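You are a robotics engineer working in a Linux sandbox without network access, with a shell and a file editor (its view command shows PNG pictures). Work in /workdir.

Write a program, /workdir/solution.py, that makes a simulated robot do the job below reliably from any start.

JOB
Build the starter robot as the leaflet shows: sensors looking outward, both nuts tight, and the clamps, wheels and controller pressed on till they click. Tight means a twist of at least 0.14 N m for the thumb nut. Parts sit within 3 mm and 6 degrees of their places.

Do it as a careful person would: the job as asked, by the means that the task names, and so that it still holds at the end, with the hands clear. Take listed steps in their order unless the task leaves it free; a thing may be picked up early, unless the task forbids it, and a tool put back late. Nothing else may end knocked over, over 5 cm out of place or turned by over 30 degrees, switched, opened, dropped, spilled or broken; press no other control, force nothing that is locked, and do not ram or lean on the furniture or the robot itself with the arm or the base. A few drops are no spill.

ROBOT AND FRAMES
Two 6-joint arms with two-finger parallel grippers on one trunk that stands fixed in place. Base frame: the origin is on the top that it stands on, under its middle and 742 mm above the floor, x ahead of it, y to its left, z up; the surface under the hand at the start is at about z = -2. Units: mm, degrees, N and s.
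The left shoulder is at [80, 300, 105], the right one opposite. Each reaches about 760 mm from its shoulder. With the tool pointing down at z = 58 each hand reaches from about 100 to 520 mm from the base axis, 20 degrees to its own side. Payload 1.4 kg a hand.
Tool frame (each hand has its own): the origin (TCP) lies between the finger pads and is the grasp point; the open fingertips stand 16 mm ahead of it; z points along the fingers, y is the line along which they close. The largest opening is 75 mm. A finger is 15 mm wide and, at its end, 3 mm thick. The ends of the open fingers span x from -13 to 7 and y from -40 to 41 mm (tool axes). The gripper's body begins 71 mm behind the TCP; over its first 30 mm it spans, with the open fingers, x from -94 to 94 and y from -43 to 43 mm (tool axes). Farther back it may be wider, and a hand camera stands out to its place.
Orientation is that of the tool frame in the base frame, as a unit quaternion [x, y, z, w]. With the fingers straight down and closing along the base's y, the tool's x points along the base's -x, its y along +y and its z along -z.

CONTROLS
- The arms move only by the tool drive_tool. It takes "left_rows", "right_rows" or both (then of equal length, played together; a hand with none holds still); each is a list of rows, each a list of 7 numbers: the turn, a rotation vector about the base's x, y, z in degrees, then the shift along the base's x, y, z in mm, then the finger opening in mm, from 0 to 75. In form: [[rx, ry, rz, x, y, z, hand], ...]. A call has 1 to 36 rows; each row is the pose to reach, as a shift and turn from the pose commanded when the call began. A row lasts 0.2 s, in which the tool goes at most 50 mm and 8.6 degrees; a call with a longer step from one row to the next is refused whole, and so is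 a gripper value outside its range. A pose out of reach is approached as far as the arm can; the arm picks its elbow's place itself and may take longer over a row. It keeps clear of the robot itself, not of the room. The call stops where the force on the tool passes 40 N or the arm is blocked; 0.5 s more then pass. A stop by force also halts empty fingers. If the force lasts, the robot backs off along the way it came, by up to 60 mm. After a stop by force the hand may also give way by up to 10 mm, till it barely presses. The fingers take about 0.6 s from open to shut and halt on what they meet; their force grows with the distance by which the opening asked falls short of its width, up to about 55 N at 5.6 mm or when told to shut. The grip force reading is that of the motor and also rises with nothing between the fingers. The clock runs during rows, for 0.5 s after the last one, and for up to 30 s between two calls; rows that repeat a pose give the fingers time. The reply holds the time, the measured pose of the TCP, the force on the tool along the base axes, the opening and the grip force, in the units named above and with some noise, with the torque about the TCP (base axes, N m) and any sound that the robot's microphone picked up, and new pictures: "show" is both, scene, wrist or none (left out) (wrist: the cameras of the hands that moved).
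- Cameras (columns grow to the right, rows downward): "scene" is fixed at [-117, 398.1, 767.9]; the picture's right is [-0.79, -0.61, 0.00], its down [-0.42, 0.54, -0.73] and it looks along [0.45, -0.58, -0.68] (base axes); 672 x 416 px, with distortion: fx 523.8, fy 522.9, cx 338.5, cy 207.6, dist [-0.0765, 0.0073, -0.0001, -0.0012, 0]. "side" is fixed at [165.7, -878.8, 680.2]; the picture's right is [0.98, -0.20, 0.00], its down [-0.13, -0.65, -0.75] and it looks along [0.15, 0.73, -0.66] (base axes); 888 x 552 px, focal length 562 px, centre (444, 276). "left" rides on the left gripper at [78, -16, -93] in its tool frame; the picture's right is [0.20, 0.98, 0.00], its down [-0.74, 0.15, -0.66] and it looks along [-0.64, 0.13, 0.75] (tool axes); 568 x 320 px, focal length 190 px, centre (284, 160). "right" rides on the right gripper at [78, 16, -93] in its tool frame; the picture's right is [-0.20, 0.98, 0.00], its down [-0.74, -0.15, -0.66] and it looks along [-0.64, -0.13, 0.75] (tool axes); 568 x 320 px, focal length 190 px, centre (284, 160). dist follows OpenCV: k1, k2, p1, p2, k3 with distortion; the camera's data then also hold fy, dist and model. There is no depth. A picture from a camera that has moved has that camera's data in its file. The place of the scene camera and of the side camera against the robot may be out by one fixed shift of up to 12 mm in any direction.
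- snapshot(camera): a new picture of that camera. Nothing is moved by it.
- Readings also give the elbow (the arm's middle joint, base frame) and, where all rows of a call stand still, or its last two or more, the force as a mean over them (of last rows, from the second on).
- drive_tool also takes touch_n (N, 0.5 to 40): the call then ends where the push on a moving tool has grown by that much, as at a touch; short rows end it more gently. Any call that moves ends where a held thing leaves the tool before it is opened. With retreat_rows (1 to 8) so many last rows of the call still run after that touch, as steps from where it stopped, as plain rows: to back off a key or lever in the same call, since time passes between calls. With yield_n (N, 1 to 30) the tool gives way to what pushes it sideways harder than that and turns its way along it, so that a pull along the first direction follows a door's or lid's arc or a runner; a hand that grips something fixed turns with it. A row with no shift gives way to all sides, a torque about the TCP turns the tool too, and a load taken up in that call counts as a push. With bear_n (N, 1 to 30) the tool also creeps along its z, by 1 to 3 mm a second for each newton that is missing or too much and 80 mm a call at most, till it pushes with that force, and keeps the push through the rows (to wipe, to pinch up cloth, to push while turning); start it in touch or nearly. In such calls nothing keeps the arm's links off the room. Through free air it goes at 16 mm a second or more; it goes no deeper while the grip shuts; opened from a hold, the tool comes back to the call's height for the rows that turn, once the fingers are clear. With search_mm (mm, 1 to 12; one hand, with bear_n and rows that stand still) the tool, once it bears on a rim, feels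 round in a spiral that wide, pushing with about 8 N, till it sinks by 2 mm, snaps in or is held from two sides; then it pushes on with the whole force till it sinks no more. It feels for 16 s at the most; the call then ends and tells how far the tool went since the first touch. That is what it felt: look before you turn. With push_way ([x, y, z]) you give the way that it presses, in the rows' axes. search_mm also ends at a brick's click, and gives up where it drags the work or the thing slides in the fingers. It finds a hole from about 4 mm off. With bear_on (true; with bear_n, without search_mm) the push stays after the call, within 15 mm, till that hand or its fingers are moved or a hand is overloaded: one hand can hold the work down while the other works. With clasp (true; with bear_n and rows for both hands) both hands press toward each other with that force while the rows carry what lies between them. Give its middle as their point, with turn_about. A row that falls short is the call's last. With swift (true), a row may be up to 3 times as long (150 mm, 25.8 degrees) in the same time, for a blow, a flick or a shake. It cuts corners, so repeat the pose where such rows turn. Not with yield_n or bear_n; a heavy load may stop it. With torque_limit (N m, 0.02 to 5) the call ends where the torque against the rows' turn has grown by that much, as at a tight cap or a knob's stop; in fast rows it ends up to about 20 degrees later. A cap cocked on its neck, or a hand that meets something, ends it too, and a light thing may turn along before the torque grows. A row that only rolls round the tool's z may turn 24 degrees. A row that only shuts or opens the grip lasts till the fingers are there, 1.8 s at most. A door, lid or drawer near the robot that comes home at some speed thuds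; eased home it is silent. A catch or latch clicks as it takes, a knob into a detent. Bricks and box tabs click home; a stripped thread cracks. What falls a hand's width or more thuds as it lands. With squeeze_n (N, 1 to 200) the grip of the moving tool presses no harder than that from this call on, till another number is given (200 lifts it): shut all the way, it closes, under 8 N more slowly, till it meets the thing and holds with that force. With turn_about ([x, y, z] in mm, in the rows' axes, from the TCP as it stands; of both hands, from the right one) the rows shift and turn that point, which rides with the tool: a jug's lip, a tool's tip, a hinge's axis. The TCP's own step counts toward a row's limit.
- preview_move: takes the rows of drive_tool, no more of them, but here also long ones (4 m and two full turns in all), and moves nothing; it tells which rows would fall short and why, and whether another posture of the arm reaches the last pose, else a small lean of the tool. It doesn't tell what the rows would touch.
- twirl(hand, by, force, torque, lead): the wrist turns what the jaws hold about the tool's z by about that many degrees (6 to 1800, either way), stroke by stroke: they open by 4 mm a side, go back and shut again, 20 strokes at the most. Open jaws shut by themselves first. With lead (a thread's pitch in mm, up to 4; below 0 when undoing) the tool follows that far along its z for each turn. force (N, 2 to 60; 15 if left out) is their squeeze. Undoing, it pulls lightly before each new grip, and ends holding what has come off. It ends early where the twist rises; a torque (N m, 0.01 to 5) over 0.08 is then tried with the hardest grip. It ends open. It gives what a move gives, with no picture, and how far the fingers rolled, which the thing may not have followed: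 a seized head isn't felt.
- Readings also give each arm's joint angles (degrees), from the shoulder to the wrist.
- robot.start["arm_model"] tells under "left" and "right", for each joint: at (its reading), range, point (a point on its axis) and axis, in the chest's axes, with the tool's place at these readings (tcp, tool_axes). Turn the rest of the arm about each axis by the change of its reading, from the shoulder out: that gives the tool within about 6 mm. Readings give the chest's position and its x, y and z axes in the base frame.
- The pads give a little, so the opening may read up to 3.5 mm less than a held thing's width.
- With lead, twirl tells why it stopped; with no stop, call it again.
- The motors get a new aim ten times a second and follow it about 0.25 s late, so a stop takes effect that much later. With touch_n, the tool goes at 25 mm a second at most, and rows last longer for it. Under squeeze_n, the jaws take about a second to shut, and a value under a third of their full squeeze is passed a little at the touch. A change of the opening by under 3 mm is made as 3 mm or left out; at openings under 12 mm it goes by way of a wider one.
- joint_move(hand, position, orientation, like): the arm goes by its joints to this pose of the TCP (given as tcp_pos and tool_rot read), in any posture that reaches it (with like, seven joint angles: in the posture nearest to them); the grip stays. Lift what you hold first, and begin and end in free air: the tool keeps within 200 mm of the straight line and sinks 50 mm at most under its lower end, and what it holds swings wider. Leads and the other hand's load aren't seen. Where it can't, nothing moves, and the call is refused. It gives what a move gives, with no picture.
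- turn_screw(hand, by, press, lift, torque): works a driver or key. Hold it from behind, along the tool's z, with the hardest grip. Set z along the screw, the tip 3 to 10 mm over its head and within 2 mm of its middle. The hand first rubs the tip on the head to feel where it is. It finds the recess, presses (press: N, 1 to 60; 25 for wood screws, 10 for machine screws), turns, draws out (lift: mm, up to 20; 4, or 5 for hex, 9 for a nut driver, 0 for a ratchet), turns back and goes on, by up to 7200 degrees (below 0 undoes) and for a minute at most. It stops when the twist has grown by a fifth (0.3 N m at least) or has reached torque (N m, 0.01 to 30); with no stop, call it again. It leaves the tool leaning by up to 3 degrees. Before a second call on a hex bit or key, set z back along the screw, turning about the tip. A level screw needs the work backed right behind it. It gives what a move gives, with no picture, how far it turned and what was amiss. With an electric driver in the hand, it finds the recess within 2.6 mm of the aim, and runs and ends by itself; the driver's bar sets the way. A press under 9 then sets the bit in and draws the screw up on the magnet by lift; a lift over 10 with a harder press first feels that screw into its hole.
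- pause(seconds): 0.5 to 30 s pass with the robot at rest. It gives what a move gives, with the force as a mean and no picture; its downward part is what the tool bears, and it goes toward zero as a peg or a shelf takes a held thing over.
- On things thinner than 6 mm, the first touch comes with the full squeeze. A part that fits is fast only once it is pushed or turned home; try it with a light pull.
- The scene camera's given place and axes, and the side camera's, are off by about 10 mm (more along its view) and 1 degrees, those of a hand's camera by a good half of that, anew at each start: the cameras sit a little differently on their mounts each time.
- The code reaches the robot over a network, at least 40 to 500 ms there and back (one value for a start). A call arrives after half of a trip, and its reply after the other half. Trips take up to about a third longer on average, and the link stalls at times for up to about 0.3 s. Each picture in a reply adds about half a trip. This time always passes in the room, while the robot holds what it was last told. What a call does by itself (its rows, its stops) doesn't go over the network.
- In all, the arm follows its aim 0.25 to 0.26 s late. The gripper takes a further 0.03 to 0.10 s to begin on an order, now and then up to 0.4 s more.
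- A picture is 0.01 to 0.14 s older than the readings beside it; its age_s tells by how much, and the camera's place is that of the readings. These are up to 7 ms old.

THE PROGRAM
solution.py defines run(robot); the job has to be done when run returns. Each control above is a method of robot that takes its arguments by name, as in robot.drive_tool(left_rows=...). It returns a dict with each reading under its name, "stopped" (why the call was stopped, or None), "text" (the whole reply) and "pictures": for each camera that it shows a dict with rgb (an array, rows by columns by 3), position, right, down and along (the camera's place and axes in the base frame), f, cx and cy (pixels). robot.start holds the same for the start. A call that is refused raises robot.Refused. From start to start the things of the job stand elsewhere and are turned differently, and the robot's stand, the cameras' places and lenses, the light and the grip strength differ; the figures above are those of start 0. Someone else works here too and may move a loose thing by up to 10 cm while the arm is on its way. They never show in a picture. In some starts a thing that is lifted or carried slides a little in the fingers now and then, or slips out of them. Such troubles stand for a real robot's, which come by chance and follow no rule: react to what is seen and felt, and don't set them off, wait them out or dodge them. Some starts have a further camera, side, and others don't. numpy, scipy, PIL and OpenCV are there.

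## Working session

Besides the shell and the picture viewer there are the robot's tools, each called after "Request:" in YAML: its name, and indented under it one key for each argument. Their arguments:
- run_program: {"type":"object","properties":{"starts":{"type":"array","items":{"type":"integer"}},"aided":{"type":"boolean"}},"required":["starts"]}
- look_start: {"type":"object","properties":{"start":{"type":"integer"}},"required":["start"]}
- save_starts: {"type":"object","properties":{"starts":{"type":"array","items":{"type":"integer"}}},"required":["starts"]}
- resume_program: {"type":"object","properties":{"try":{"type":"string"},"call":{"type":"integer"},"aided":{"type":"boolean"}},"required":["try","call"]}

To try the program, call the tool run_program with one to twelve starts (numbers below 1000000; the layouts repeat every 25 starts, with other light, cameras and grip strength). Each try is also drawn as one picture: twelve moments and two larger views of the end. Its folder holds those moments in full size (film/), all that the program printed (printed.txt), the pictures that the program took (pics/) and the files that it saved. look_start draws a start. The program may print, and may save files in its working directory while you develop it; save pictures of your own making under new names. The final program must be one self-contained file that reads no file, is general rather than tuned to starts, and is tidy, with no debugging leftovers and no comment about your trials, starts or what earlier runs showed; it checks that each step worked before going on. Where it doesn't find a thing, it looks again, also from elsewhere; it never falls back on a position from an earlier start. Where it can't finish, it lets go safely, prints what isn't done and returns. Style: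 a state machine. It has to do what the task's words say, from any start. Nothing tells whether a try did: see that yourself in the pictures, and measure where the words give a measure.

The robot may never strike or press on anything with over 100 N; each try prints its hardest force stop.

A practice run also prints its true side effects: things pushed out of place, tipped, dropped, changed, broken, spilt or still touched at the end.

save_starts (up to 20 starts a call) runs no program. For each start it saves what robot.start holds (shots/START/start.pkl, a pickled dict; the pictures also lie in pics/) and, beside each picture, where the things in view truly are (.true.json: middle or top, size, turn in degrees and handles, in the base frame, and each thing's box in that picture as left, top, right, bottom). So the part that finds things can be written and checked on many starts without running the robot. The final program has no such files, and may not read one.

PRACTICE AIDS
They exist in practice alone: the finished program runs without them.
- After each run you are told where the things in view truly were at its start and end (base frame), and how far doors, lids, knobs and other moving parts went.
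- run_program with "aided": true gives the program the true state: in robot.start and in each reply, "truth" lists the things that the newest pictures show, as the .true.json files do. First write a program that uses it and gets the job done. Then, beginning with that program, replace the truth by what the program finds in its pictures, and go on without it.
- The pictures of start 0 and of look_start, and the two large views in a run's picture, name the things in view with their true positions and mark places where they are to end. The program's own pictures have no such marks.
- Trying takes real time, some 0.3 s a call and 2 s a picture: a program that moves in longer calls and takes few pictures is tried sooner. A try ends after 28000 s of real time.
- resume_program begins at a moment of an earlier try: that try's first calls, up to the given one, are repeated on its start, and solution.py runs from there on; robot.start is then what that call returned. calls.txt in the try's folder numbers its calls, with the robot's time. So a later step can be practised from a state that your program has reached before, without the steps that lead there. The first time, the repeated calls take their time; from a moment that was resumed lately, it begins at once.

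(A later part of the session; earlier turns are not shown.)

View /tmp/m.png

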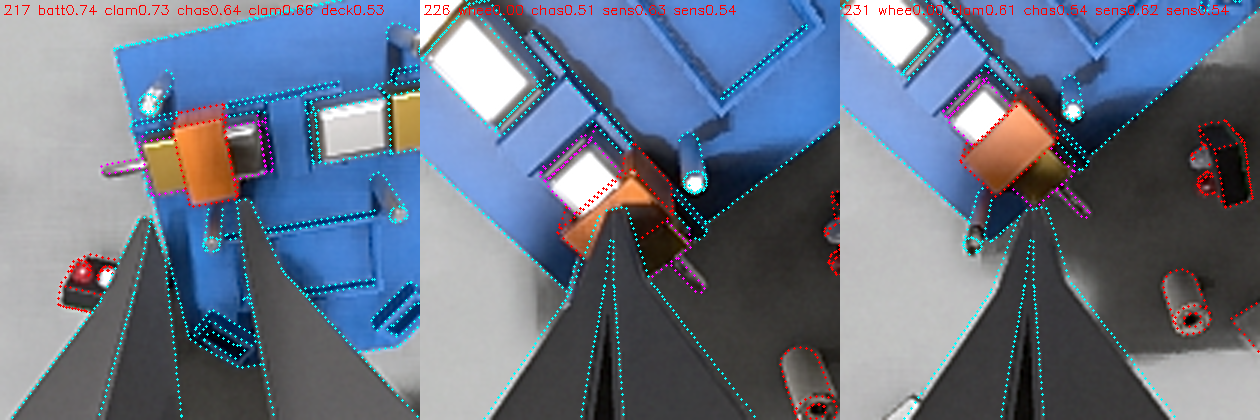

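```bash
cd /workdir && ls && wc -l src/*.py
```

```text
ba.py
cl.py
d.py
dev
dp.py
ed.py
exp
f6.py
fin.py
fing.py
ins.py
late.py
leaf.pkl
leaf50.pkl
lg.py
mk.sh
montage.py
mv.py
off.py
pics
runs
rw.py
shots
shp.py
solution.py
src
st.py
start0
t_63.py
t_a.py
t_arm.py
t_asm.py
t_ba.py
t_ba2.py
t_br.py
t_br2.py
t_br3.py
t_c1.py
t_cf.py
t_chas.py
t_cl.py
t_cm.py
t_cp.py
t_ctl.py
t_dbg.py
t_det.py
t_det2.py
t_det3.py
t_dr.py
t_dr2.py
t_dr3.py
t_dr4.py
t_ekf.py
t_ekf2.py
t_ekf3.py
t_end.py
t_far.py
t_far2.py
t_fd.py
t_fing.py
t_flip.py
t_geo.py
t_k.py
t_l2.py
t_l3.py
t_leaf.py
t_lf.py
t_ll.py
t_map.py
t_meet.py
t_mo.py
t_mount.py
t_nf.py
t_nut.py
t_p.py
t_plan.py
t_pr.py
t_q.py
t_rel.py
t_rest.py
t_rv.py
t_seed.py
t_slide.py
t_sp.py
t_ss.py
t_sv.py
t_sv2.py
t_sv3.py
t_tilt.py
t_tk.py
t_tmp.py
t_tmp2.py
t_tmp3.py
t_v.py
t_v2.py
t_wall.py
tf.py
tl.py
tr.py
tru.py
tt.py
v.py
vf.py
vp.py
vz.py
   157 src/a_geometry.py
   125 src/b_solids.py
    74 src/c_shapes.py
   185 src/d_picture.py
    92 src/e_world.py
   187 src/f_kit.py
   151 src/g_arms.py
   211 src/h_room.py
   149 src/i_eyes.py
    44 src/ia_leaflet.py
   143 src/ia_spotting.py
   244 src/ib_survey.py
   331 src/j_plans.py
   363 src/k_skills.py
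   152 src/l_fastening.py
   209 src/m_builder.py
  2817 total
```

```bash
cd /workdir && cat src/l_fastening.py
```

```text
# ------------------------------------------------------------------ making parts fast

SNUG_TWIST, TIGHT_TWIST, THREAD = 0.11, 0.26, 6.05 * 360
LEAST_STROKES = (10, 7, 5, 4)


class Fastener(Handler):
    def squeeze_on(self, wheel):
        """Presses a wheel home between its hub and the back of its motor."""
        motors = [thing for thing in self.fitted if thing.kind is KINDS["motor"]]
        motor = min(motors, key=lambda thing: length(apart(thing.offset, wheel.offset)[3:]))
        stance = self.stance_at(AXLE_ENDS, self.pose(motor))
        arm = stance.arm
        self.straddle(self.chassis, stance, motor.offset)
        for force in (20, 35, 55):
            if not self.clicked:
                self.touch_look(arm, arm.grip(0, squeeze_n=force, show="wrist"))
                log("  squeezed", force, arm.gap, truth(self, wheel))
        width = arm.gap + 1
        self.release(arm, width)
        self.inspect(arm, wheel)
        if width < 46 and not wheel.home:
            raise Lost(wheel)

    def press_on(self, thing):
        """Presses a part from above with the shut fingertips till it clicks, or once if it has no catch."""
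        top = shift(*carry(thing.offset, thing.kind.solid.middle)[:2], carry(thing.offset, thing.kind.solid.corners)[:, 2].max())
        stance, force = self.stance_at(FINGERTIPS, self.pose(self.chassis) @ top), 24
        arm = stance.arm
        self.straddle(self.chassis, stance, top)
        lag = arm.lag
        for _ in range(3 if thing.seat.hold else 1):
            if not self.clicked:
                force = self.press(arm, thing.seat, lag, force)
                log("  pressed", round(force), to_step(inv(self.pose(self.chassis) @ top) @ arm.tool @ shift(z=16))[3:] + (0, 0, thing.proud), truth(self, thing))
        self.inspect(arm, thing)

    def press_again(self, thing):
        """Takes hold of a part that stands proud of its seat and presses it in."""
        stance = self.stance_at(thing.kind, self.pose(thing), thing)
        arm = stance.arm
        self.straddle(self.chassis, stance, between(thing.seat.pose, thing.offset, 0.7))
        lag = arm.lag
        arm.grip(0, squeeze_n=45)
        if abs(arm.gap - stance.grasp.pinch.width) > 4:
            arm.grip(stance.gap)
            self.withdraw(arm)
            raise Lost(thing)
        self.press(arm, thing.seat, lag, 20 + 4 * thing.tries if thing.seat.snug else 12)
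        thing.offset = between(thing.seat.pose, thing.offset, 0.6)
        self.release(arm, stance.grasp.pinch.width)
        self.inspect(arm, thing)

    def bracing(self, helper, nut):
        """The stance in which the helper holds the chassis down and leaves the most room over the nut, or None."""
        middle, worker = self.middle(nut), self.other(helper)
        forearm = np.linspace(middle[:2], BASE[worker.hand][:2], 8)
        stations = [Station(self, BRACE, self.pose(self.chassis) @ spot, self.obstacles()) for spot in BRACE_SPOTS]
        for station in stations:
            hull = (station.tools[..., :3, :3] @ HAND_POINTS[::3].T + station.tools[..., :3, 3:]).swapaxes(-1, -2) - middle
            near = np.hypot(length(hull[..., :2]), 3 * np.maximum(45 - hull[..., 2], 0)).min(-1)
            wrist = length((station.tools @ WRIST)[..., None, :2] - forearm).min(-1)
            crowding = np.maximum(125 - near, 0) / 2 + np.maximum(210 - wrist, 0) / 3
            station.surcharge([crowding if arm is helper else np.inf for arm in self.arms])
        return best_stance(stations)

    def nut_tool(self, nut, angle):
        return self.pose(self.chassis) @ nut.seat.pose @ turn(z=-angle) @ ON_THREAD.tool

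    def stroke(self, brace, nut):
        """The longest run of angles through which the hand that does not brace can turn the nut."""
        arm, obstacles, gap = self.other(brace.arm), self.obstacles(nut), ON_THREAD.pinch.gap
        links = link_points(brace.arm.hand, brace.arm.joints_for(brace.tool))[:-6, None]

        def clear_of_helper(tool):
            return (self.clearance(arm, tool, gap, [(HAND, brace.tool)]) > 12 and
                    length(link_points(arm.hand, arm.joints_for(tool))[:-6] - links).min() > 130 + 12 * bool(arm.bumps))

        def free(tool):
            return (joint_room(arm.joints_for(tool)) > 6 and self.clearance(arm, tool, gap, obstacles) > -1 and
                    clear_of_helper(tool) and clear_of_helper(tool @ shift(z=-HOVER)))

        marks = "".join("x" if free(self.nut_tool(nut, angle)) else "-" for angle in range(0, 360, 8))
        return 8 * np.arange(*max(re.finditer("x*", 2 * marks), key=lambda run: len(run[0])).span())

    def plan_turning(self, nut):
        """The brace that leaves the longest stroke, and that stroke."""
        braces = filter(None, (self.bracing(arm, nut) for arm in self.arms))
        return max(((brace, self.stroke(brace, nut)) for brace in braces), key=lambda way: len(way[1]), default=(None, []))

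    def turning_cost(self, chassis):
        """How toilsome the loose nuts would be to turn with the chassis at this pose."""
        with self.world.supposing(self.chassis.place, chassis):
            strokes = [len(self.plan_turning(nut)[1]) for nut in self.fitted if nut.seat.hold == "thread" and not nut.home]
        return sum(max(150 / (stroke + 0.5) - 9, 0) for stroke in strokes)

    def twist(self, arm, nut, angles):
        """Turns a nut through one stroke, in ever smaller steps as it comes down and grows tight, and lets go."""
        lag, angle, twists = arm.lag, angles[0], [0]
        arm.grip(0, squeeze_n=200)
        if abs(arm.gap - ON_THREAD.pinch.width) > 4:
            arm.grip(ON_THREAD.pinch.gap)
            raise Lost(nut) if self.setbacks else Trouble("the fingers missed the nut")
        while angle < angles[-1] and not nut.home:
            step = min(3 if nut.twist > SNUG_TWIST else max(THREAD - 150 - nut.screwed, 16), angles[-1] - angle)
            postures = [arm.joints_for(self.nut_tool(nut, mark)) for mark in np.linspace(angle, angle + step, int(step / 8.1) + 2)]
            arm.send([joints + lag + arm.strain(joints, self.middle(nut), (0, 0, -2)) for joints in postures])
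            angle, nut.screwed, nut.twist = angle + step, nut.screwed + step, max(arm.torque[2], nut.twist - 0.02)
            twists.append(arm.torque[2])
            nut.home = np.mean(twists[-2:]) > TIGHT_TWIST
        log("  twist", len(twists) - 1, np.mean(twists[-2:]))
        arm.send([arm.joints + lag], ON_THREAD.pinch.gap)

    def turn_back(self, arm, nut, angles):
        """Lifts the open fingers off a nut, turns them back to the start of their stroke and sets them on again."""
        over = shift(z=-15)
        marks = [arm.joints_for(arm.tool @ over)] + [arm.joints_for(self.nut_tool(nut, angle) @ over) for angle in angles[::-1]]
        marks = [joints for joints in marks[:-1] if joints[5] <= marks[0][5]] + marks[-1:]
        postures = arm.line(arm.tool @ over, 5)
        postures += [joints for pair in zip(marks, marks[1:]) for joints in postures_between(arm.hand, *pair, 48)]
        if self.touch_look(arm, arm.send(np.add(postures + marks[-1:], arm.free_lag), show="wrist"))[self.chassis] < 0.8 * SEEN:
            raise Trouble("the chassis gave way")
        arm.settle(self.nut_tool(nut, angles[0]) @ over, 4)
        arm.settle(self.nut_tool(nut, angles[0]), 2)
        log("    ", truth(self, nut))

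    def screw_down(self, nut):
        """Turns a nut down stroke by stroke till it is tight, while the other hand holds the chassis."""
        brace, angles = self.plan_turning(nut)
        log("brace", brace and (brace.arm.hand, round(brace.cost)), 8 * len(angles))
        if len(angles) < LEAST_STROKES[self.slides]:
            raise Awkward("the two hands have no room at the nut")
        helper, arm = brace.arm, self.other(brace.arm)
        self.straddle(self.chassis, brace, inv(self.pose(self.chassis)) @ brace.station.pose)
        lag, helper.busy = helper.lag, True
        helper.ease(lag + helper.strain(helper.joints, carry(helper.tool, (0, 0, 16)), (0, 0, -18)))
        self.world.loosen(self.chassis.place, 2)
        self.straddle(self.chassis, Stance(None, arm, ON_THREAD, turn(z=-angles[0]), ON_THREAD.pinch.gap), nut.seat.pose)
        braced, most = helper.tool, max(nut.screwed, THREAD) + 360
        self.twist(arm, nut, angles)
        while not nut.home and nut.screwed < most and length(apart(braced, helper.tool)[3:]) < 12:
            self.turn_back(arm, nut, angles)
            self.twist(arm, nut, angles)
        self.touch_look(arm, self.withdraw(arm))
        helper.ease(lag)
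        helper.move(shift(z=20) @ helper.tool @ shift(z=-5), 5)
        self.touch_look(helper, self.withdraw(helper))
        helper.busy = False
        if nut.home:
            nut.offset = nut.seat.pose
```

```bash
cd /workdir && cat src/m_builder.py
```

```text
# ------------------------------------------------------------------ the state machine

PARTS = [kind for kind in KINDS.values() if kind.pinches]
PATIENCE, MOST_DRAGS = 8, 10
MISHAPS = (Trouble, ArithmeticError, LookupError, ValueError)


class Builder(Fastener):
    """Each state is a method that does one step and gives the next state."""

    def __init__(self, robot):
        super().__init__(robot)
        self.part = self.taking = self.putting = self.trouble = None

    def build(self, state):
        while state:
            try:
                state = state()
            except MISHAPS as trouble:
                log("TROUBLE", repr(trouble), where(trouble))
                self.trouble = trouble
                if isinstance(trouble, Awkward) and self.slides < 3:
                    state = self.shift_chassis
                elif isinstance(trouble, Unhandy) and self.drags < MOST_DRAGS:
                    state = self.draw_near
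                else:
                    self.setbacks += 1
                    state = self.recover if self.setbacks < PATIENCE else self.finish

    def open_seats(self):
        """The empty seats of the leaflet's first step that is not done."""
        empty = [seat for seat in SEATS if not any(thing.seat is seat for thing in self.fitted)]
        return [seat for seat in empty if seat.kind is empty[0].kind]

    def orient(self):
        self.locate_leaflet()
        for arm in self.arms:
            with contextlib.suppress(Trouble):
                self.leave_leaflet(arm)
        self.survey(PARTS, 36)
        self.refine_leaflet(0)
        return self.choose

    def choose(self):
        log("", save(self))
        seats = self.open_seats()
        if any(thing not in self.things for thing in self.fitted) or not self.all_of(KINDS["chassis"]):
            return self.seek_chassis
        if not self.fitted and self.slides < 3 and remoteness(self.middle(self.chassis)) > 520:
            return self.shift_chassis
        if not all(thing.home for thing in self.fitted):
            return self.fasten
        if not seats:
            return self.finish
        if all(thing.seat for thing in self.all_of(seats[0].kind)):
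            return self.seek_part
        if self.setbacks in (2, 4, 6) and self.trouble or any(arm.held and arm.held.kind is not seats[0].kind for arm in self.arms):
            return self.put_aside
        self.part, self.taking, self.putting = self.plan(seats)
        return self.deliver if self.holder(self.part) else self.take

    def seek_chassis(self):
        self.survey([KINDS["chassis"]], 25)
        if self.lacking([KINDS["chassis"]]):
            raise Trouble("the chassis was not found")
        for thing in self.fitted:
            thing.place = self.chassis.place
        self.things += self.fitted
        return self.choose

    def seek_part(self):
        kind = self.open_seats()[0].kind
        for looks in (6, 25):
            self.survey([kind], looks, lambda: self.at_hand(kind))
            if not self.at_hand(kind):
                self.unseen = np.maximum(self.unseen, 0.15)
            self.upset |= set(self.lacking([kind]))
        if all(thing.seat for thing in self.all_of(kind)):
            raise Trouble(f"no {kind.name} was found")
        return self.choose

    def take(self):
        self.pick(self.part, self.taking)
        return self.deliver

    def deliver(self):
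        if self.putting.station.seat:
            self.fit(self.part, self.putting)
            return self.tick_off if self.part.home else self.choose
        self.set_down(self.part, self.putting)
        self.stops += 1
        if self.stops > 4:
            raise Trouble(f"the {self.part.kind.name} does not come to lie right")
        return self.choose

    def tick_off(self):
        """A part is home, so the next one gets the full patience."""
        self.setbacks = self.slides = self.drags = self.stops = 0
        self.used.clear()
        for arm in self.arms:
            arm.bumps = arm.bumps[-2:]
        return self.choose

    def put_aside(self):
        """Empties the hands, so that a part can be taken afresh."""
        self.trouble = None
        for arm in self.arms:
            if arm.held:
                self.set_down(arm.held, self.plan_rest(arm))
        return self.choose

    def shift_chassis(self):
        self.slides += 1
        self.lift_hands()
        self.slide(*self.plan_slide(self.turning_cost))
        return self.choose

    def draw_near(self):
        """Draws a part that no hand can take to a better place, or first takes away a part that lies next to it."""
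        thing, self.drags = self.trouble.thing, self.drags + 1
        self.survey([thing.kind], 4, lambda: thing.sure or thing not in self.things)
        if thing not in self.things:
            return self.choose
        gaps = {other: length(self.middle(other) - self.middle(thing))
                for other in self.things if self.loose(other) and other.kind in PARTS[1:]}
        neighbours = [other for other in sorted(gaps, key=gaps.get) if 0 < gaps[other] < 160]
        for boldness in (0, 12, 18, 24, 30):
            if way := self.plan_drag(thing, self.bold_obstacles(thing, boldness)):
                log("drag", thing.kind.name, self.middle(thing), boldness, way[0].gap, way[0].tool[:3, 2], round(way[0].station.pose[2, 3] - self.world.table))
                (self.rake if way[0].station.kind is RAKE else self.drag)(thing, *way)
                return self.choose
            for other in neighbours:
                if stance := best_stance([Station(self, other.kind, self.pose(other), self.bold_obstacles(other, boldness / 2))]):
                    log("clear", other.kind.name)
                    self.pick(other, stance)
                    return self.put_aside
        if self.setbacks % 2 and length(self.middle(self.chassis) - self.middle(thing)) < 130:
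            raise Awkward(f"the {thing.kind.name} lies too close to the chassis")
        self.forget(thing)
        raise Trouble(f"the {thing.kind.name} is out of reach")

    def fasten(self):
        part = self.part = next(thing for thing in self.fitted if not thing.home)
        if part.tries > (1 if part.proud > part.seat.snug + 1.5 else 3 if part.seat.hold else 2):
            return self.take_out
        ways = {MOTOR: self.press_on, CLAMP: self.press_on, WHEEL: self.squeeze_on, NUT: self.screw_down, CONTROLLER: self.press_on}
        ways.get(part.kind.solid, self.press_again)(part)
        if not part.home:
            raise Trouble(f"the {part.kind.name} is not fast")
        return self.tick_off

    def take_out(self):
        """Takes a part that has missed its seat off the chassis again."""
        part, stance = self.part, self.stance_at(self.part.kind, self.pose(self.part), self.part)
        self.fitted.remove(part)
        part.seat, part.place = None, self.world.new_place()
        self.world.put(part.place, self.pose(self.chassis), 2)
        self.pick(part, stance)
        return self.choose

    def recover(self):
        """Forgets what was lost and takes the hands up out of the work."""
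        if isinstance(self.trouble, Lost):
            thing, arm = self.trouble.thing, self.holder(self.trouble.thing)
            if not arm or arm.gap < 6:
                self.forget(thing)
            if arm and arm.gap < 6:
                arm.held, self.drops = None, self.drops + 1
                self.setbacks = min(self.setbacks, max(self.drops - 4, 0))
                self.upset.add(thing.kind)
            if thing.seat:
                self.fitted.remove(thing)
                self.upset.add(thing.kind)
        self.lift_hands()
        return self.choose

    def lift_hands(self):
        for arm in sorted(self.arms, key=lambda arm: arm.busy):
            if arm.tool[2, 3] < self.world.table + 85:
                arm.command, arm.busy = None, False
                arm.move(shift(z=10) @ arm.tool @ shift(z=arm.tool[2, 3] - self.world.table - 85), 8)

    def finish(self):
        """Puts down what is held, takes the hands clear of the work and tells what isn't done."""
        trouble = self.trouble
        last_steps = [functools.partial(step, arm) for step in (self.let_go, self.stand_back) for arm in self.arms]
        for step in (self.lift_hands, self.put_aside, *last_steps):
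            with contextlib.suppress(*MISHAPS):
                step()
        left = [seat.kind.name for seat in SEATS if not any(thing.seat is seat and thing.home for thing in self.fitted)]
        print(f"Stopped because {trouble}. Not done: {', '.join(left)}." if left else "The starter robot is built.")
        for thing in self.fitted:
            if thing.doubtful:
                print(f"A {thing.kind.name} would go no deeper and may stand proud of its seat.")

    def let_go(self, arm):
        """Lowers what an arm still holds till it touches something, and leaves it there."""
        if arm.held:
            arm.move(shift(z=-self.height(arm.held)) @ arm.tool, 4, touch_n=5)
            self.release(arm, arm.gap + 1)
            self.withdraw(arm)

    def stand_back(self, arm):
        self.make_way(arm, self.middle(self.chassis)[None] + [(0, 0, 0), (0, 0, 100)])


def run(robot):
    builder = Builder(robot)
    builder.build(builder.orient)
```

```bash
cd /workdir && cat src/k_skills.py
```

```text
# ------------------------------------------------------------------ taking, setting down and fitting parts

HARDEST, GENTLE = 32.0, 4.0
HOME, BESIDE, CREEP = 1.7, 5.5, 1.0


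def scatter(count):
    """The points of a spiral that fills the plane evenly, from its middle out."""
    return np.sqrt(count) * np.cos(2.4 * count + np.array([0, np.pi / 2, 0]))


class Handler(Planner):
    aside = trim = np.zeros(3)

    def watch(self, arm, reply, thing, first=False):
        """Takes in a picture that has to show the thing, and what the arm holds."""
        supports = self.look(arm, reply, thing)
        if first and thing is not self.chassis and supports[thing]:
            if (half := self.half_turn(arm, Picture(reply["pictures"][arm.hand]), thing)) is not None:
                self.turn_about(thing, half)
                raise Trouble(f"the {thing.kind.name} faces the other way")
        for wanted in (arm.held, thing):
            if wanted and supports[wanted] * (2 if wanted is arm.held else self.lenience(wanted.kind)) < SEEN:
                raise Lost(wanted)
        return supports

    def straddle(self, thing, stance, pose):
        """Brings the open fingers round the pinch of a stance at a pose in the frame of a thing."""
        arm, pinch = stance.arm, stance.grasp.pinch

        def tool(back):
            return self.over_floor(self.pose(thing) @ pose @ stance.twin @ stance.grasp.tool, pinch) @ shift(z=-back)

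        self.watch(arm, self.travel(arm, arm.posture(tool(HOVER)), stance.gap, show="wrist"), thing, first=True)
        self.watch(arm, arm.move(tool(30), 12, show="wrist"), thing)
        arm.settle(tool(22), 2.5)
        self.watch(arm, arm.move(tool(11), 5, show="wrist"), thing)
        if not arm.settle(tool(CREEP)) < 6:
            raise Trouble(f"something keeps the fingers from the {thing.kind.name}")

    def pick(self, thing, stance):
        arm, pinch = stance.arm, stance.grasp.pinch
        self.straddle(thing, stance, SAME)
        self.look(arm, arm.grip(pinch.width + 5, show="wrist"), thing)
        arm.grip(0, squeeze_n=45 if thing.kind.solid is NUT else 30)
        if arm.gap > pinch.width + 3:
            arm.grip(stance.gap)
            arm.settle(shift(z=3.5) @ arm.tool)
            arm.grip(0)
        pads = shift(z=-PAD) @ inv(arm.tool) @ self.pose(thing) @ stance.twin @ stance.grasp.tool @ shift(z=PAD)
        if not -4 < arm.gap - pinch.width < 2:
            arm.grip(stance.gap)
            raise Lost(thing)
        self.odd *= 1 - around(self.middle(thing), 25)
        if thing.kind.name + " stand" in KINDS and thing.offset is SAME:
            self.things.append(Thing(KINDS[thing.kind.name + " stand"], thing.place, SAME))
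        pads = to_pose(to_step(pads) * (0, 1, 0, 1, 0, 1))
        arm.held, arm.grasp, thing.place = thing, stance.grasp, None
        arm.first_hold = thing.offset = shift(z=PAD) @ pads @ shift(z=-PAD) @ inv(stance.grasp.tool)
        arm.move(shift(z=12) @ arm.tool @ shift(z=-3), 5)
        self.watch(arm, arm.move(shift(z=10) @ arm.tool @ shift(z=-25), show="wrist"), thing)
        log(" picked", round(arm.gap - pinch.width, 1), to_step(thing.offset @ stance.grasp.tool))

    def release(self, arm, width):
        """Opens the fingers as far as leaves them the most room on both their sides."""
        arm.held, obstacles = None, self.obstacles(arm.held)
        gap = max(np.ceil(width + np.arange(1.2, 10)),
                  key=lambda gap: min(self.clearance(arm, arm.tool, gap, obstacles), (gap - width) / 2) - abs(gap - width - 5) / 50)
        arm.grip(gap)
        log(" release", gap - width, round(arm.gap - gap, 1))
        if arm.gap < gap - 1:
            self.work_loose(arm, width)

    def work_loose(self, arm, width):
        """Frees fingers that have opened against something: tries smaller openings till the chassis stays behind as they rise."""
        start, play = arm.tool, arm.gap - width
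        for share in (0.7, 0.95, 0.4):
            arm.grip(0)
            before = self.touch_look(arm, arm.grip(width + 0.2 + share * play, show="wrist"))[self.chassis]
            if self.touch_look(arm, arm.move(start @ shift(z=-13), 4, show="wrist"))[self.chassis] >= 0.75 * before:
                return
            arm.move(start, 4)

    def height(self, thing):
        """How far over the table a thing's lowest point is."""
        return carry(self.pose(thing), thing.kind.solid.corners)[:, 2].min() - self.world.table

    def set_down(self, thing, stance):
        """Puts the held part on the table at a station."""
        arm, station = stance.arm, stance.station

        def tool(height):
            return shift(z=height) @ station.pose @ stance.twin @ inv(thing.offset)

        self.watch(arm, self.travel(arm, arm.joints_for(tool(40)), show="wrist"), thing)
        self.watch(arm, arm.move(tool(9), 10, show="wrist"), thing)
        arm.move(tool(4), 3)
        lag = arm.lag
        arm.move(shift(z=-self.height(thing) - 4) @ arm.tool, 2.5)
        arm.ease((lag + arm.lag) / 2)
        log(" set", round(self.height(thing), 1))
        if self.height(thing) > 4 + 2 * self.setbacks:
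            self.odd += (self.shown + 1) * around(self.middle(thing), 15)
            raise Trouble(f"something lies where the {thing.kind.name} was to be put")
        lies = shift(*self.middle(thing)[:2] - carry(station.lies, thing.kind.solid.middle)[:2]) @ station.lies
        arm.grip(0, squeeze_n=GENTLE)
        thing.place, thing.offset = self.world.new_place(), station.rest
        self.world.put(thing.place, lies @ inv(station.rest), (3, 3, 4))
        self.release(arm, stance.grasp.pinch.width)
        arm.ease(lag)
        self.look_after(arm, self.withdraw(arm), thing)

    def look_after(self, arm, reply, thing):
        """Sees how a part lies that was let go on the table, if need be from other sides too."""
        self.upset.add(thing.kind)
        support = self.look(arm, reply, thing)[thing]
        if support < WELL_SEEN:
            log(" looking after", thing.kind.name)
            thing.belief, thing.lead = 0.3, 0
            self.unseen += 3 * around(self.middle(thing), 40)
            self.world.loosen(thing.place, (8, 8, 20))
            self.survey([thing.kind], 4, lambda: thing.sure)
            if support > SEEN and all(length(self.middle(other) - self.middle(thing)) > 45 for other in self.all_of(thing.kind)):
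                thing.belief = 0.5
                self.things.append(thing)

    def slide(self, here, there):
        """Slides the chassis over the table by a part of it."""
        arm, start, pinch = here.arm, self.pose(self.chassis), here.grasp.pinch
        offset = inv(start) @ here.station.pose
        self.straddle(self.chassis, here, offset)
        arm.grip(0, squeeze_n=20)
        start, goal, lag = self.pose(self.chassis), there.station.pose @ inv(offset), arm.lag
        hold, count = inv(start) @ arm.tool, int(np.abs(apart(start, goal)).max() / 4) + 2
        postures = [arm.joints_for(between(start, goal, share) @ hold) for share in np.linspace(0, 1, count)]
        arm.send([joints + lag + arm.strain(joints, self.world.tool(arm.hand, joints)[:3, 3], (0, 0, -2)) for joints in postures])
        self.world.put(self.chassis.place, arm.tool @ inv(hold), (3, 3, 4))
        self.release(arm, max(arm.gap + 1, pinch.width))
        arm.ease(lag)
        self.watch(arm, self.withdraw(arm), self.chassis)

    def drag(self, thing, stance, step):
        """Draws a part over the table, pinched by the very fingertips."""
        arm = stance.arm
        self.straddle(thing, stance, inv(self.pose(thing)) @ stance.station.pose)
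        lag, start = arm.lag, arm.tool
        arm.grip(0, squeeze_n=20)
        if arm.gap > 2:
            arm.play(arm.line(shift(*step) @ arm.tool, 4))
        self.world.put(thing.place, shift(*apart(start, arm.tool)[3:5]) @ self.world.pose(thing.place), (4, 4, 12))
        log(" dragged", arm.gap, step, apart(start, arm.tool)[3:])
        arm.move(shift(z=start[2, 3] - arm.tool[2, 3] - 3) @ arm.tool, 2.5)
        arm.grip(0, squeeze_n=GENTLE)
        arm.grip(stance.gap)
        arm.ease(lag)
        self.look_after(arm, arm.move(shift(z=25) @ arm.tool @ shift(z=-20), 8, show="wrist"), thing)

    def rake(self, thing, stance, step):
        """Lowers a fingertip behind a part and pushes that over the table."""
        arm, middle = stance.arm, self.middle(thing)

        def tool(up, back=0):
            return shift(*self.middle(thing) - middle + (0, 0, up)) @ self.over_floor(stance.tool, stance.grasp.pinch) @ shift(z=-back)

        self.look(arm, self.travel(arm, arm.posture(tool(15, HOVER)), stance.gap, show="wrist"), thing)
        self.look(arm, arm.move(tool(15, 25), 8, show="wrist"), thing)
        for up in (14, 0):
            arm.settle(tool(up), 2.5)
        arm.move(shift(*3 * unit(step)) @ tool(-3), 2.5)
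        arm.play(arm.line(shift(*step) @ arm.tool, 4))
        self.world.put(thing.place, shift(*0.6 * step) @ self.world.pose(thing.place), (6, 6, 15))
        log(" raked", step)
        self.look_after(arm, arm.move(shift(z=25) @ arm.tool @ shift(z=-20), 8, show="wrist"), thing)

    def aim(self, seat, height, snuggle=-1.0):
        """The shift of a part that is so far short of its seat, and so far toward a wall that guides it in."""
        return np.dot((height, snuggle), (seat.way, seat.wall)) + np.cross(seat.way, self.aside) + self.trim

    def seat_tool(self, thing, stance, *shortfall):
        """The tool's pose with the held part short of its seat."""
        seat = stance.station.seat
        return self.pose(self.chassis) @ shift(*self.aim(seat, *shortfall)) @ seat.pose @ stance.twin @ inv(thing.offset)

    def seat_error(self, thing, stance):
        """The turn and shift of the held part from its seat, in the chassis' axes."""
        middle = shift(*thing.kind.solid.middle)
        return apart(stance.station.seat.pose @ stance.twin @ middle, inv(self.pose(self.chassis)) @ self.pose(thing) @ middle)

    def seat_height(self, thing, stance):
        return self.seat_error(thing, stance)[3:] @ stance.station.seat.way

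    def feel_table(self, thing, stance):
        """Stands a held wheel on the table before its shaft, where it is at the shaft's height."""
        arm, seat = stance.arm, stance.station.seat
        for height in (12, 3):
            self.watch(arm, arm.move(shift(z=height) @ self.seat_tool(thing, stance, seat.entry + 7), 6, show="wrist"), self.chassis)
        lag = arm.lag
        arm.move(shift(z=-self.seat_error(thing, stance)[5] - 5) @ arm.tool, 2.5)
        self.watch(arm, arm.ease(lag, show="wrist"), self.chassis)
        self.trim = np.array([0, 0, self.seat_error(thing, stance)[5] + 0.5])
        log(" table", self.trim, arm.force, truth(self, thing, stance))

    def line_up(self, thing, stance):
        """Brings the held part to just short of where it meets its seat."""
        arm, seat = stance.arm, stance.station.seat
        if seat.hold == "shaft":
            self.feel_table(thing, stance)
        for height in (9, 4.5, 1.8, 4, 1.8, 4, 1.8)[bool(self.aside.any() or self.trim.any()):]:
            self.watch(arm, arm.move(self.seat_tool(thing, stance, seat.entry + height), 6, show="wrist"), self.chassis)
            miss = self.seat_error(thing, stance)[3:] - self.aim(seat, seat.entry)
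            if height < 2 and length(np.cross(miss, seat.way)) < 0.8:
                break
        if length(miss) > 7:
            raise Awkward(f"something is in the way of the {thing.kind.name}")
        log(" above", self.seat_error(thing, stance), truth(self, thing, stance))

    def touch_look(self, arm, reply, *fitted):
        """Takes in a picture after a touch that may have shifted the chassis."""
        self.world.loosen(self.chassis.place, 1.5)
        return self.look(arm, reply, self.chassis, *fitted, slips=SLIPS[:2])

    def sink(self, thing, stance, lag):
        """Lets the held part into its seat as far as it goes under a light push; gives how far it has yet to go."""
        arm, seat, before = stance.arm, stance.station.seat, np.inf
        while seat.snug - 1 < (height := self.seat_height(thing, stance)) < before - 1:
            snuggle = -1 if height > seat.entry - 1.3 else 2.5 * (height > seat.snug + 0.5)
            before, postures = height, arm.line(self.seat_tool(thing, stance, min(height, seat.entry + 1) - 5, snuggle), 2)
            self.touch_look(arm, arm.send(np.add(postures + postures[-1:], lag), show="wrist"))
            log("  in", self.seat_error(thing, stance), arm.force, truth(self, thing, stance))
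        return height

    def felt_miss(self, thing, stance):
        """The shift from its seat of a held part that rests on a rim, whose height tells how far it is from the camera."""
        arm, seat, axes = stance.arm, stance.station.seat, self.pose(self.chassis)[:3, :3]
        ray = unit(self.middle(thing) - arm.camera[:3, 3]) @ axes
        ray *= ray @ seat.way / ((ray @ seat.way) ** 2 + 0.1)
        rise = np.clip(min(np.subtract((*seat.rims, seat.snug), self.seat_height(thing, stance)), key=abs), -4, 4)
        slight = np.clip(rise, -1.3, 1.3)
        if abs(rise) < 4 and seat.way[2]:
            step = shift(*(rise - slight) * axes @ ray @ arm.tool[:3, :3])
            arm.first_hold, thing.offset = step @ arm.first_hold, step @ thing.offset
        return self.seat_error(thing, stance)[3:] - self.trim + slight * ray * (abs(rise) < 4) * seat.way[2]

    def sweep(self, thing, stance, count):
        """Slides the held part, which rests on a rim, across the middle of its seat, each time a little differently."""
        arm, seat, start, axes = stance.arm, stance.station.seat, stance.arm.tool, self.pose(self.chassis)[:3, :3]
        miss, borne = self.felt_miss(thing, stance) + 0.3 * scatter(count + 0.1), arm.force[2]
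        snuggle = 1.5 * np.sign(seat.entry - 1.3 - miss @ seat.way)
        across = axes @ (np.cross(seat.way, np.cross(seat.way, miss)) + np.multiply(seat.wall, snuggle))
        for _ in range(9):
            arm.play(arm.line(shift(*unit(across) * 2.2) @ arm.tool, 1.2))
            if apart(start, arm.tool)[3:] @ unit(across) > length(across) + 0.9 or arm.force[2] > borne + 4:
                break
        log("  wiggled", self.seat_error(thing, stance), arm.force, truth(self, thing, stance))

    def press(self, arm, seat, lag, force):
        """Presses with about this force, or less if the chassis slides away, and lets off again; gives the force to try next."""
        foot, before, joints = carry(self.pose(self.chassis), seat.foot), arm.tool, arm.joints
        lead = arm.strain(joints, foot, self.pose(self.chassis)[:3, :3] @ seat.push)

        def dragged():
            return (carry(arm.tool @ inv(before), foot) - foot)[:2]

        for stage in [*range(13, int(force) - 2, 7)] * bool(seat.slant) + [force]:
            arm.ease(joints + lag + stage * lead - arm.joints)
            if length(dragged()) > 8:
                break
        felt = length(arm.force)
        reply = arm.ease(lag, show="wrist")
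        if length(dragged()) > 3:
            self.world.put(self.chassis.place, shift(*dragged()) @ self.pose(self.chassis), 2)
        self.touch_look(arm, reply)
        return min(stage * min(1.35, HARDEST / (felt + 1)), 1.15 * HARDEST)

    def insert(self, thing, stance, attempt):
        """Feels the held part into its seat and presses it, if it is pressed from above; gives whether it is in."""
        arm, seat = stance.arm, stance.station.seat
        lag, force, presses = arm.lag, 15 if seat.snug else 6, 0
        for count in range(7):
            height = self.sink(thing, stance, lag)
            astray = count == 0 and self.seat_error(thing, stance)[3:] @ seat.wall < -1
            if not seat.short and height < seat.snug + 2.5 and not astray:
                harder = self.press(arm, seat, lag, force)
                log("  pushed", self.seat_error(thing, stance), round(force), truth(self, thing, stance))
                height = self.seat_height(thing, stance)
                if height < seat.snug + 1.2:
                    force, presses = harder, presses + 1
                thing.home = self.clicked if seat.hold else height < HOME and presses >= seat.presses[0]
            if length(np.cross(self.seat_error(thing, stance)[3:], seat.way)) > BESIDE and not self.clicked:
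                return self.back_out(thing, stance, lag)
            guided = (seat.short or height > seat.snug + 2.5) and self.guided(thing, stance, count)
            if (thing.home or guided or presses == seat.presses[1] or count > 1 + presses or
                    (seat.short and height < self.deepest(thing, stance) + 1.2)):
                break
            if height > max(HOME, seat.snug - 1.5):
                self.sweep(thing, stance, count + 2 * attempt)
        arm.ease(lag)
        return thing.home or guided or height < self.deepest(thing, stance) + 1.5 + attempt * (not seat.snug)

    def back_out(self, thing, stance, lag):
        """Draws a held part that has gone down beside its seat straight out again."""
        arm, seat, thing.home = stance.arm, stance.station.seat, False
        way = self.pose(self.chassis)[:3, :3] @ seat.way * (seat.entry + 6 - self.seat_height(thing, stance))
        log("  beside")
        arm.ease(lag)
        arm.move(shift(*way) @ arm.tool, 4)
        return False

    def guided(self, thing, stance, sweeps):
        """Whether the held part is so far in, or so well lined up, that it slides on by itself once it is let go."""
        seat, miss = stance.station.seat, self.seat_error(thing, stance)[3:]
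        return miss @ seat.way < seat.rims[-1] - 6.5 or (seat.hold == "hooks" and sweeps > 0 and miss[2] < 9.5 and abs(miss[0]) < 0.8)

    def deepest(self, thing, stance):
        """How far short of its seat the held part is when it binds, or when the fingers meet what is built."""
        arm, seat, built = stance.arm, stance.station.seat, [(part.kind, self.pose(part)) for part in self.fitted]
        return next((height for height in np.arange(seat.snug, seat.snug + 4, 0.5)
                     if self.clearance(arm, self.seat_tool(thing, stance, height), arm.gap, built) > -0.5), seat.snug)

    def withdraw(self, arm):
        """Draws the opened fingers out of the work."""
        goal = arm.tool @ shift(z=-45)
        reply = arm.move(goal, 8, show="wrist")
        return arm.move(goal, 8, show="wrist") if reply["stopped"] else reply

    def fit(self, thing, stance):
        """Puts the held part into its seat and lets go."""
        arm, seat = stance.arm, stance.station.seat
        self.clicked, self.aside, self.trim = False, np.zeros(3), np.zeros(3)
        hover = shift(z=25) @ self.seat_tool(thing, stance, seat.entry + 3)
        self.watch(arm, self.travel(arm, arm.joints_for(hover), show="wrist"), self.chassis)
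        for attempt in range(6):
            self.aside = 0.6 * scatter(attempt) * (-1) ** self.setbacks
            self.line_up(thing, stance)
            if attempt == 5:
                raise Trouble(f"the {thing.kind.name} does not go in")
            if self.insert(thing, stance, attempt):
                break
        height = 0 if thing.home else min(self.seat_height(thing, stance), seat.snug + 3)
        thing.place, thing.offset, thing.seat = self.chassis.place, shift(*np.multiply(seat.way, height)) @ seat.pose, seat
        thing.tries = 0
        self.fitted.append(thing)
        self.release(arm, stance.grasp.pinch.width)
        self.inspect(arm, thing)

    def inspect(self, arm, thing):
        """Draws the hand off a fitted part and sees whether that is in its seat, and how deep."""
        support, seat = self.touch_look(arm, self.withdraw(arm), thing)[thing], thing.seat
        thing.tries += 1
        if thing.kind is KINDS["motor"]:
            thing.home = support > 0.4 and -2 < thing.proud < 1.1 + 0.3 * thing.tries
        elif not seat.hold:
            thing.home = (support > 0.36 or thing.tries > 1) and abs(thing.proud) < HOME + 0.2 + 0.3 * (thing.tries + thing.home)
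        elif seat.hold != "thread":
            thing.home = self.clicked or (thing.tries > 3 and support > SEEN and abs(thing.proud) < 1)
        log(" fitted", thing.kind.name, thing.home, round(thing.proud, 1), round(support, 2), truth(self, thing))
        wedged = seat.snug and not seat.hold and thing.tries > 2 and support > SEEN and thing.proud < seat.snug + 0.8
        if thing.home or wedged:
            thing.home, thing.doubtful, thing.offset = True, thing.proud > 3, seat.pose
        elif support < SEEN / 2 and thing.tries > 2:
            raise Lost(thing)
```

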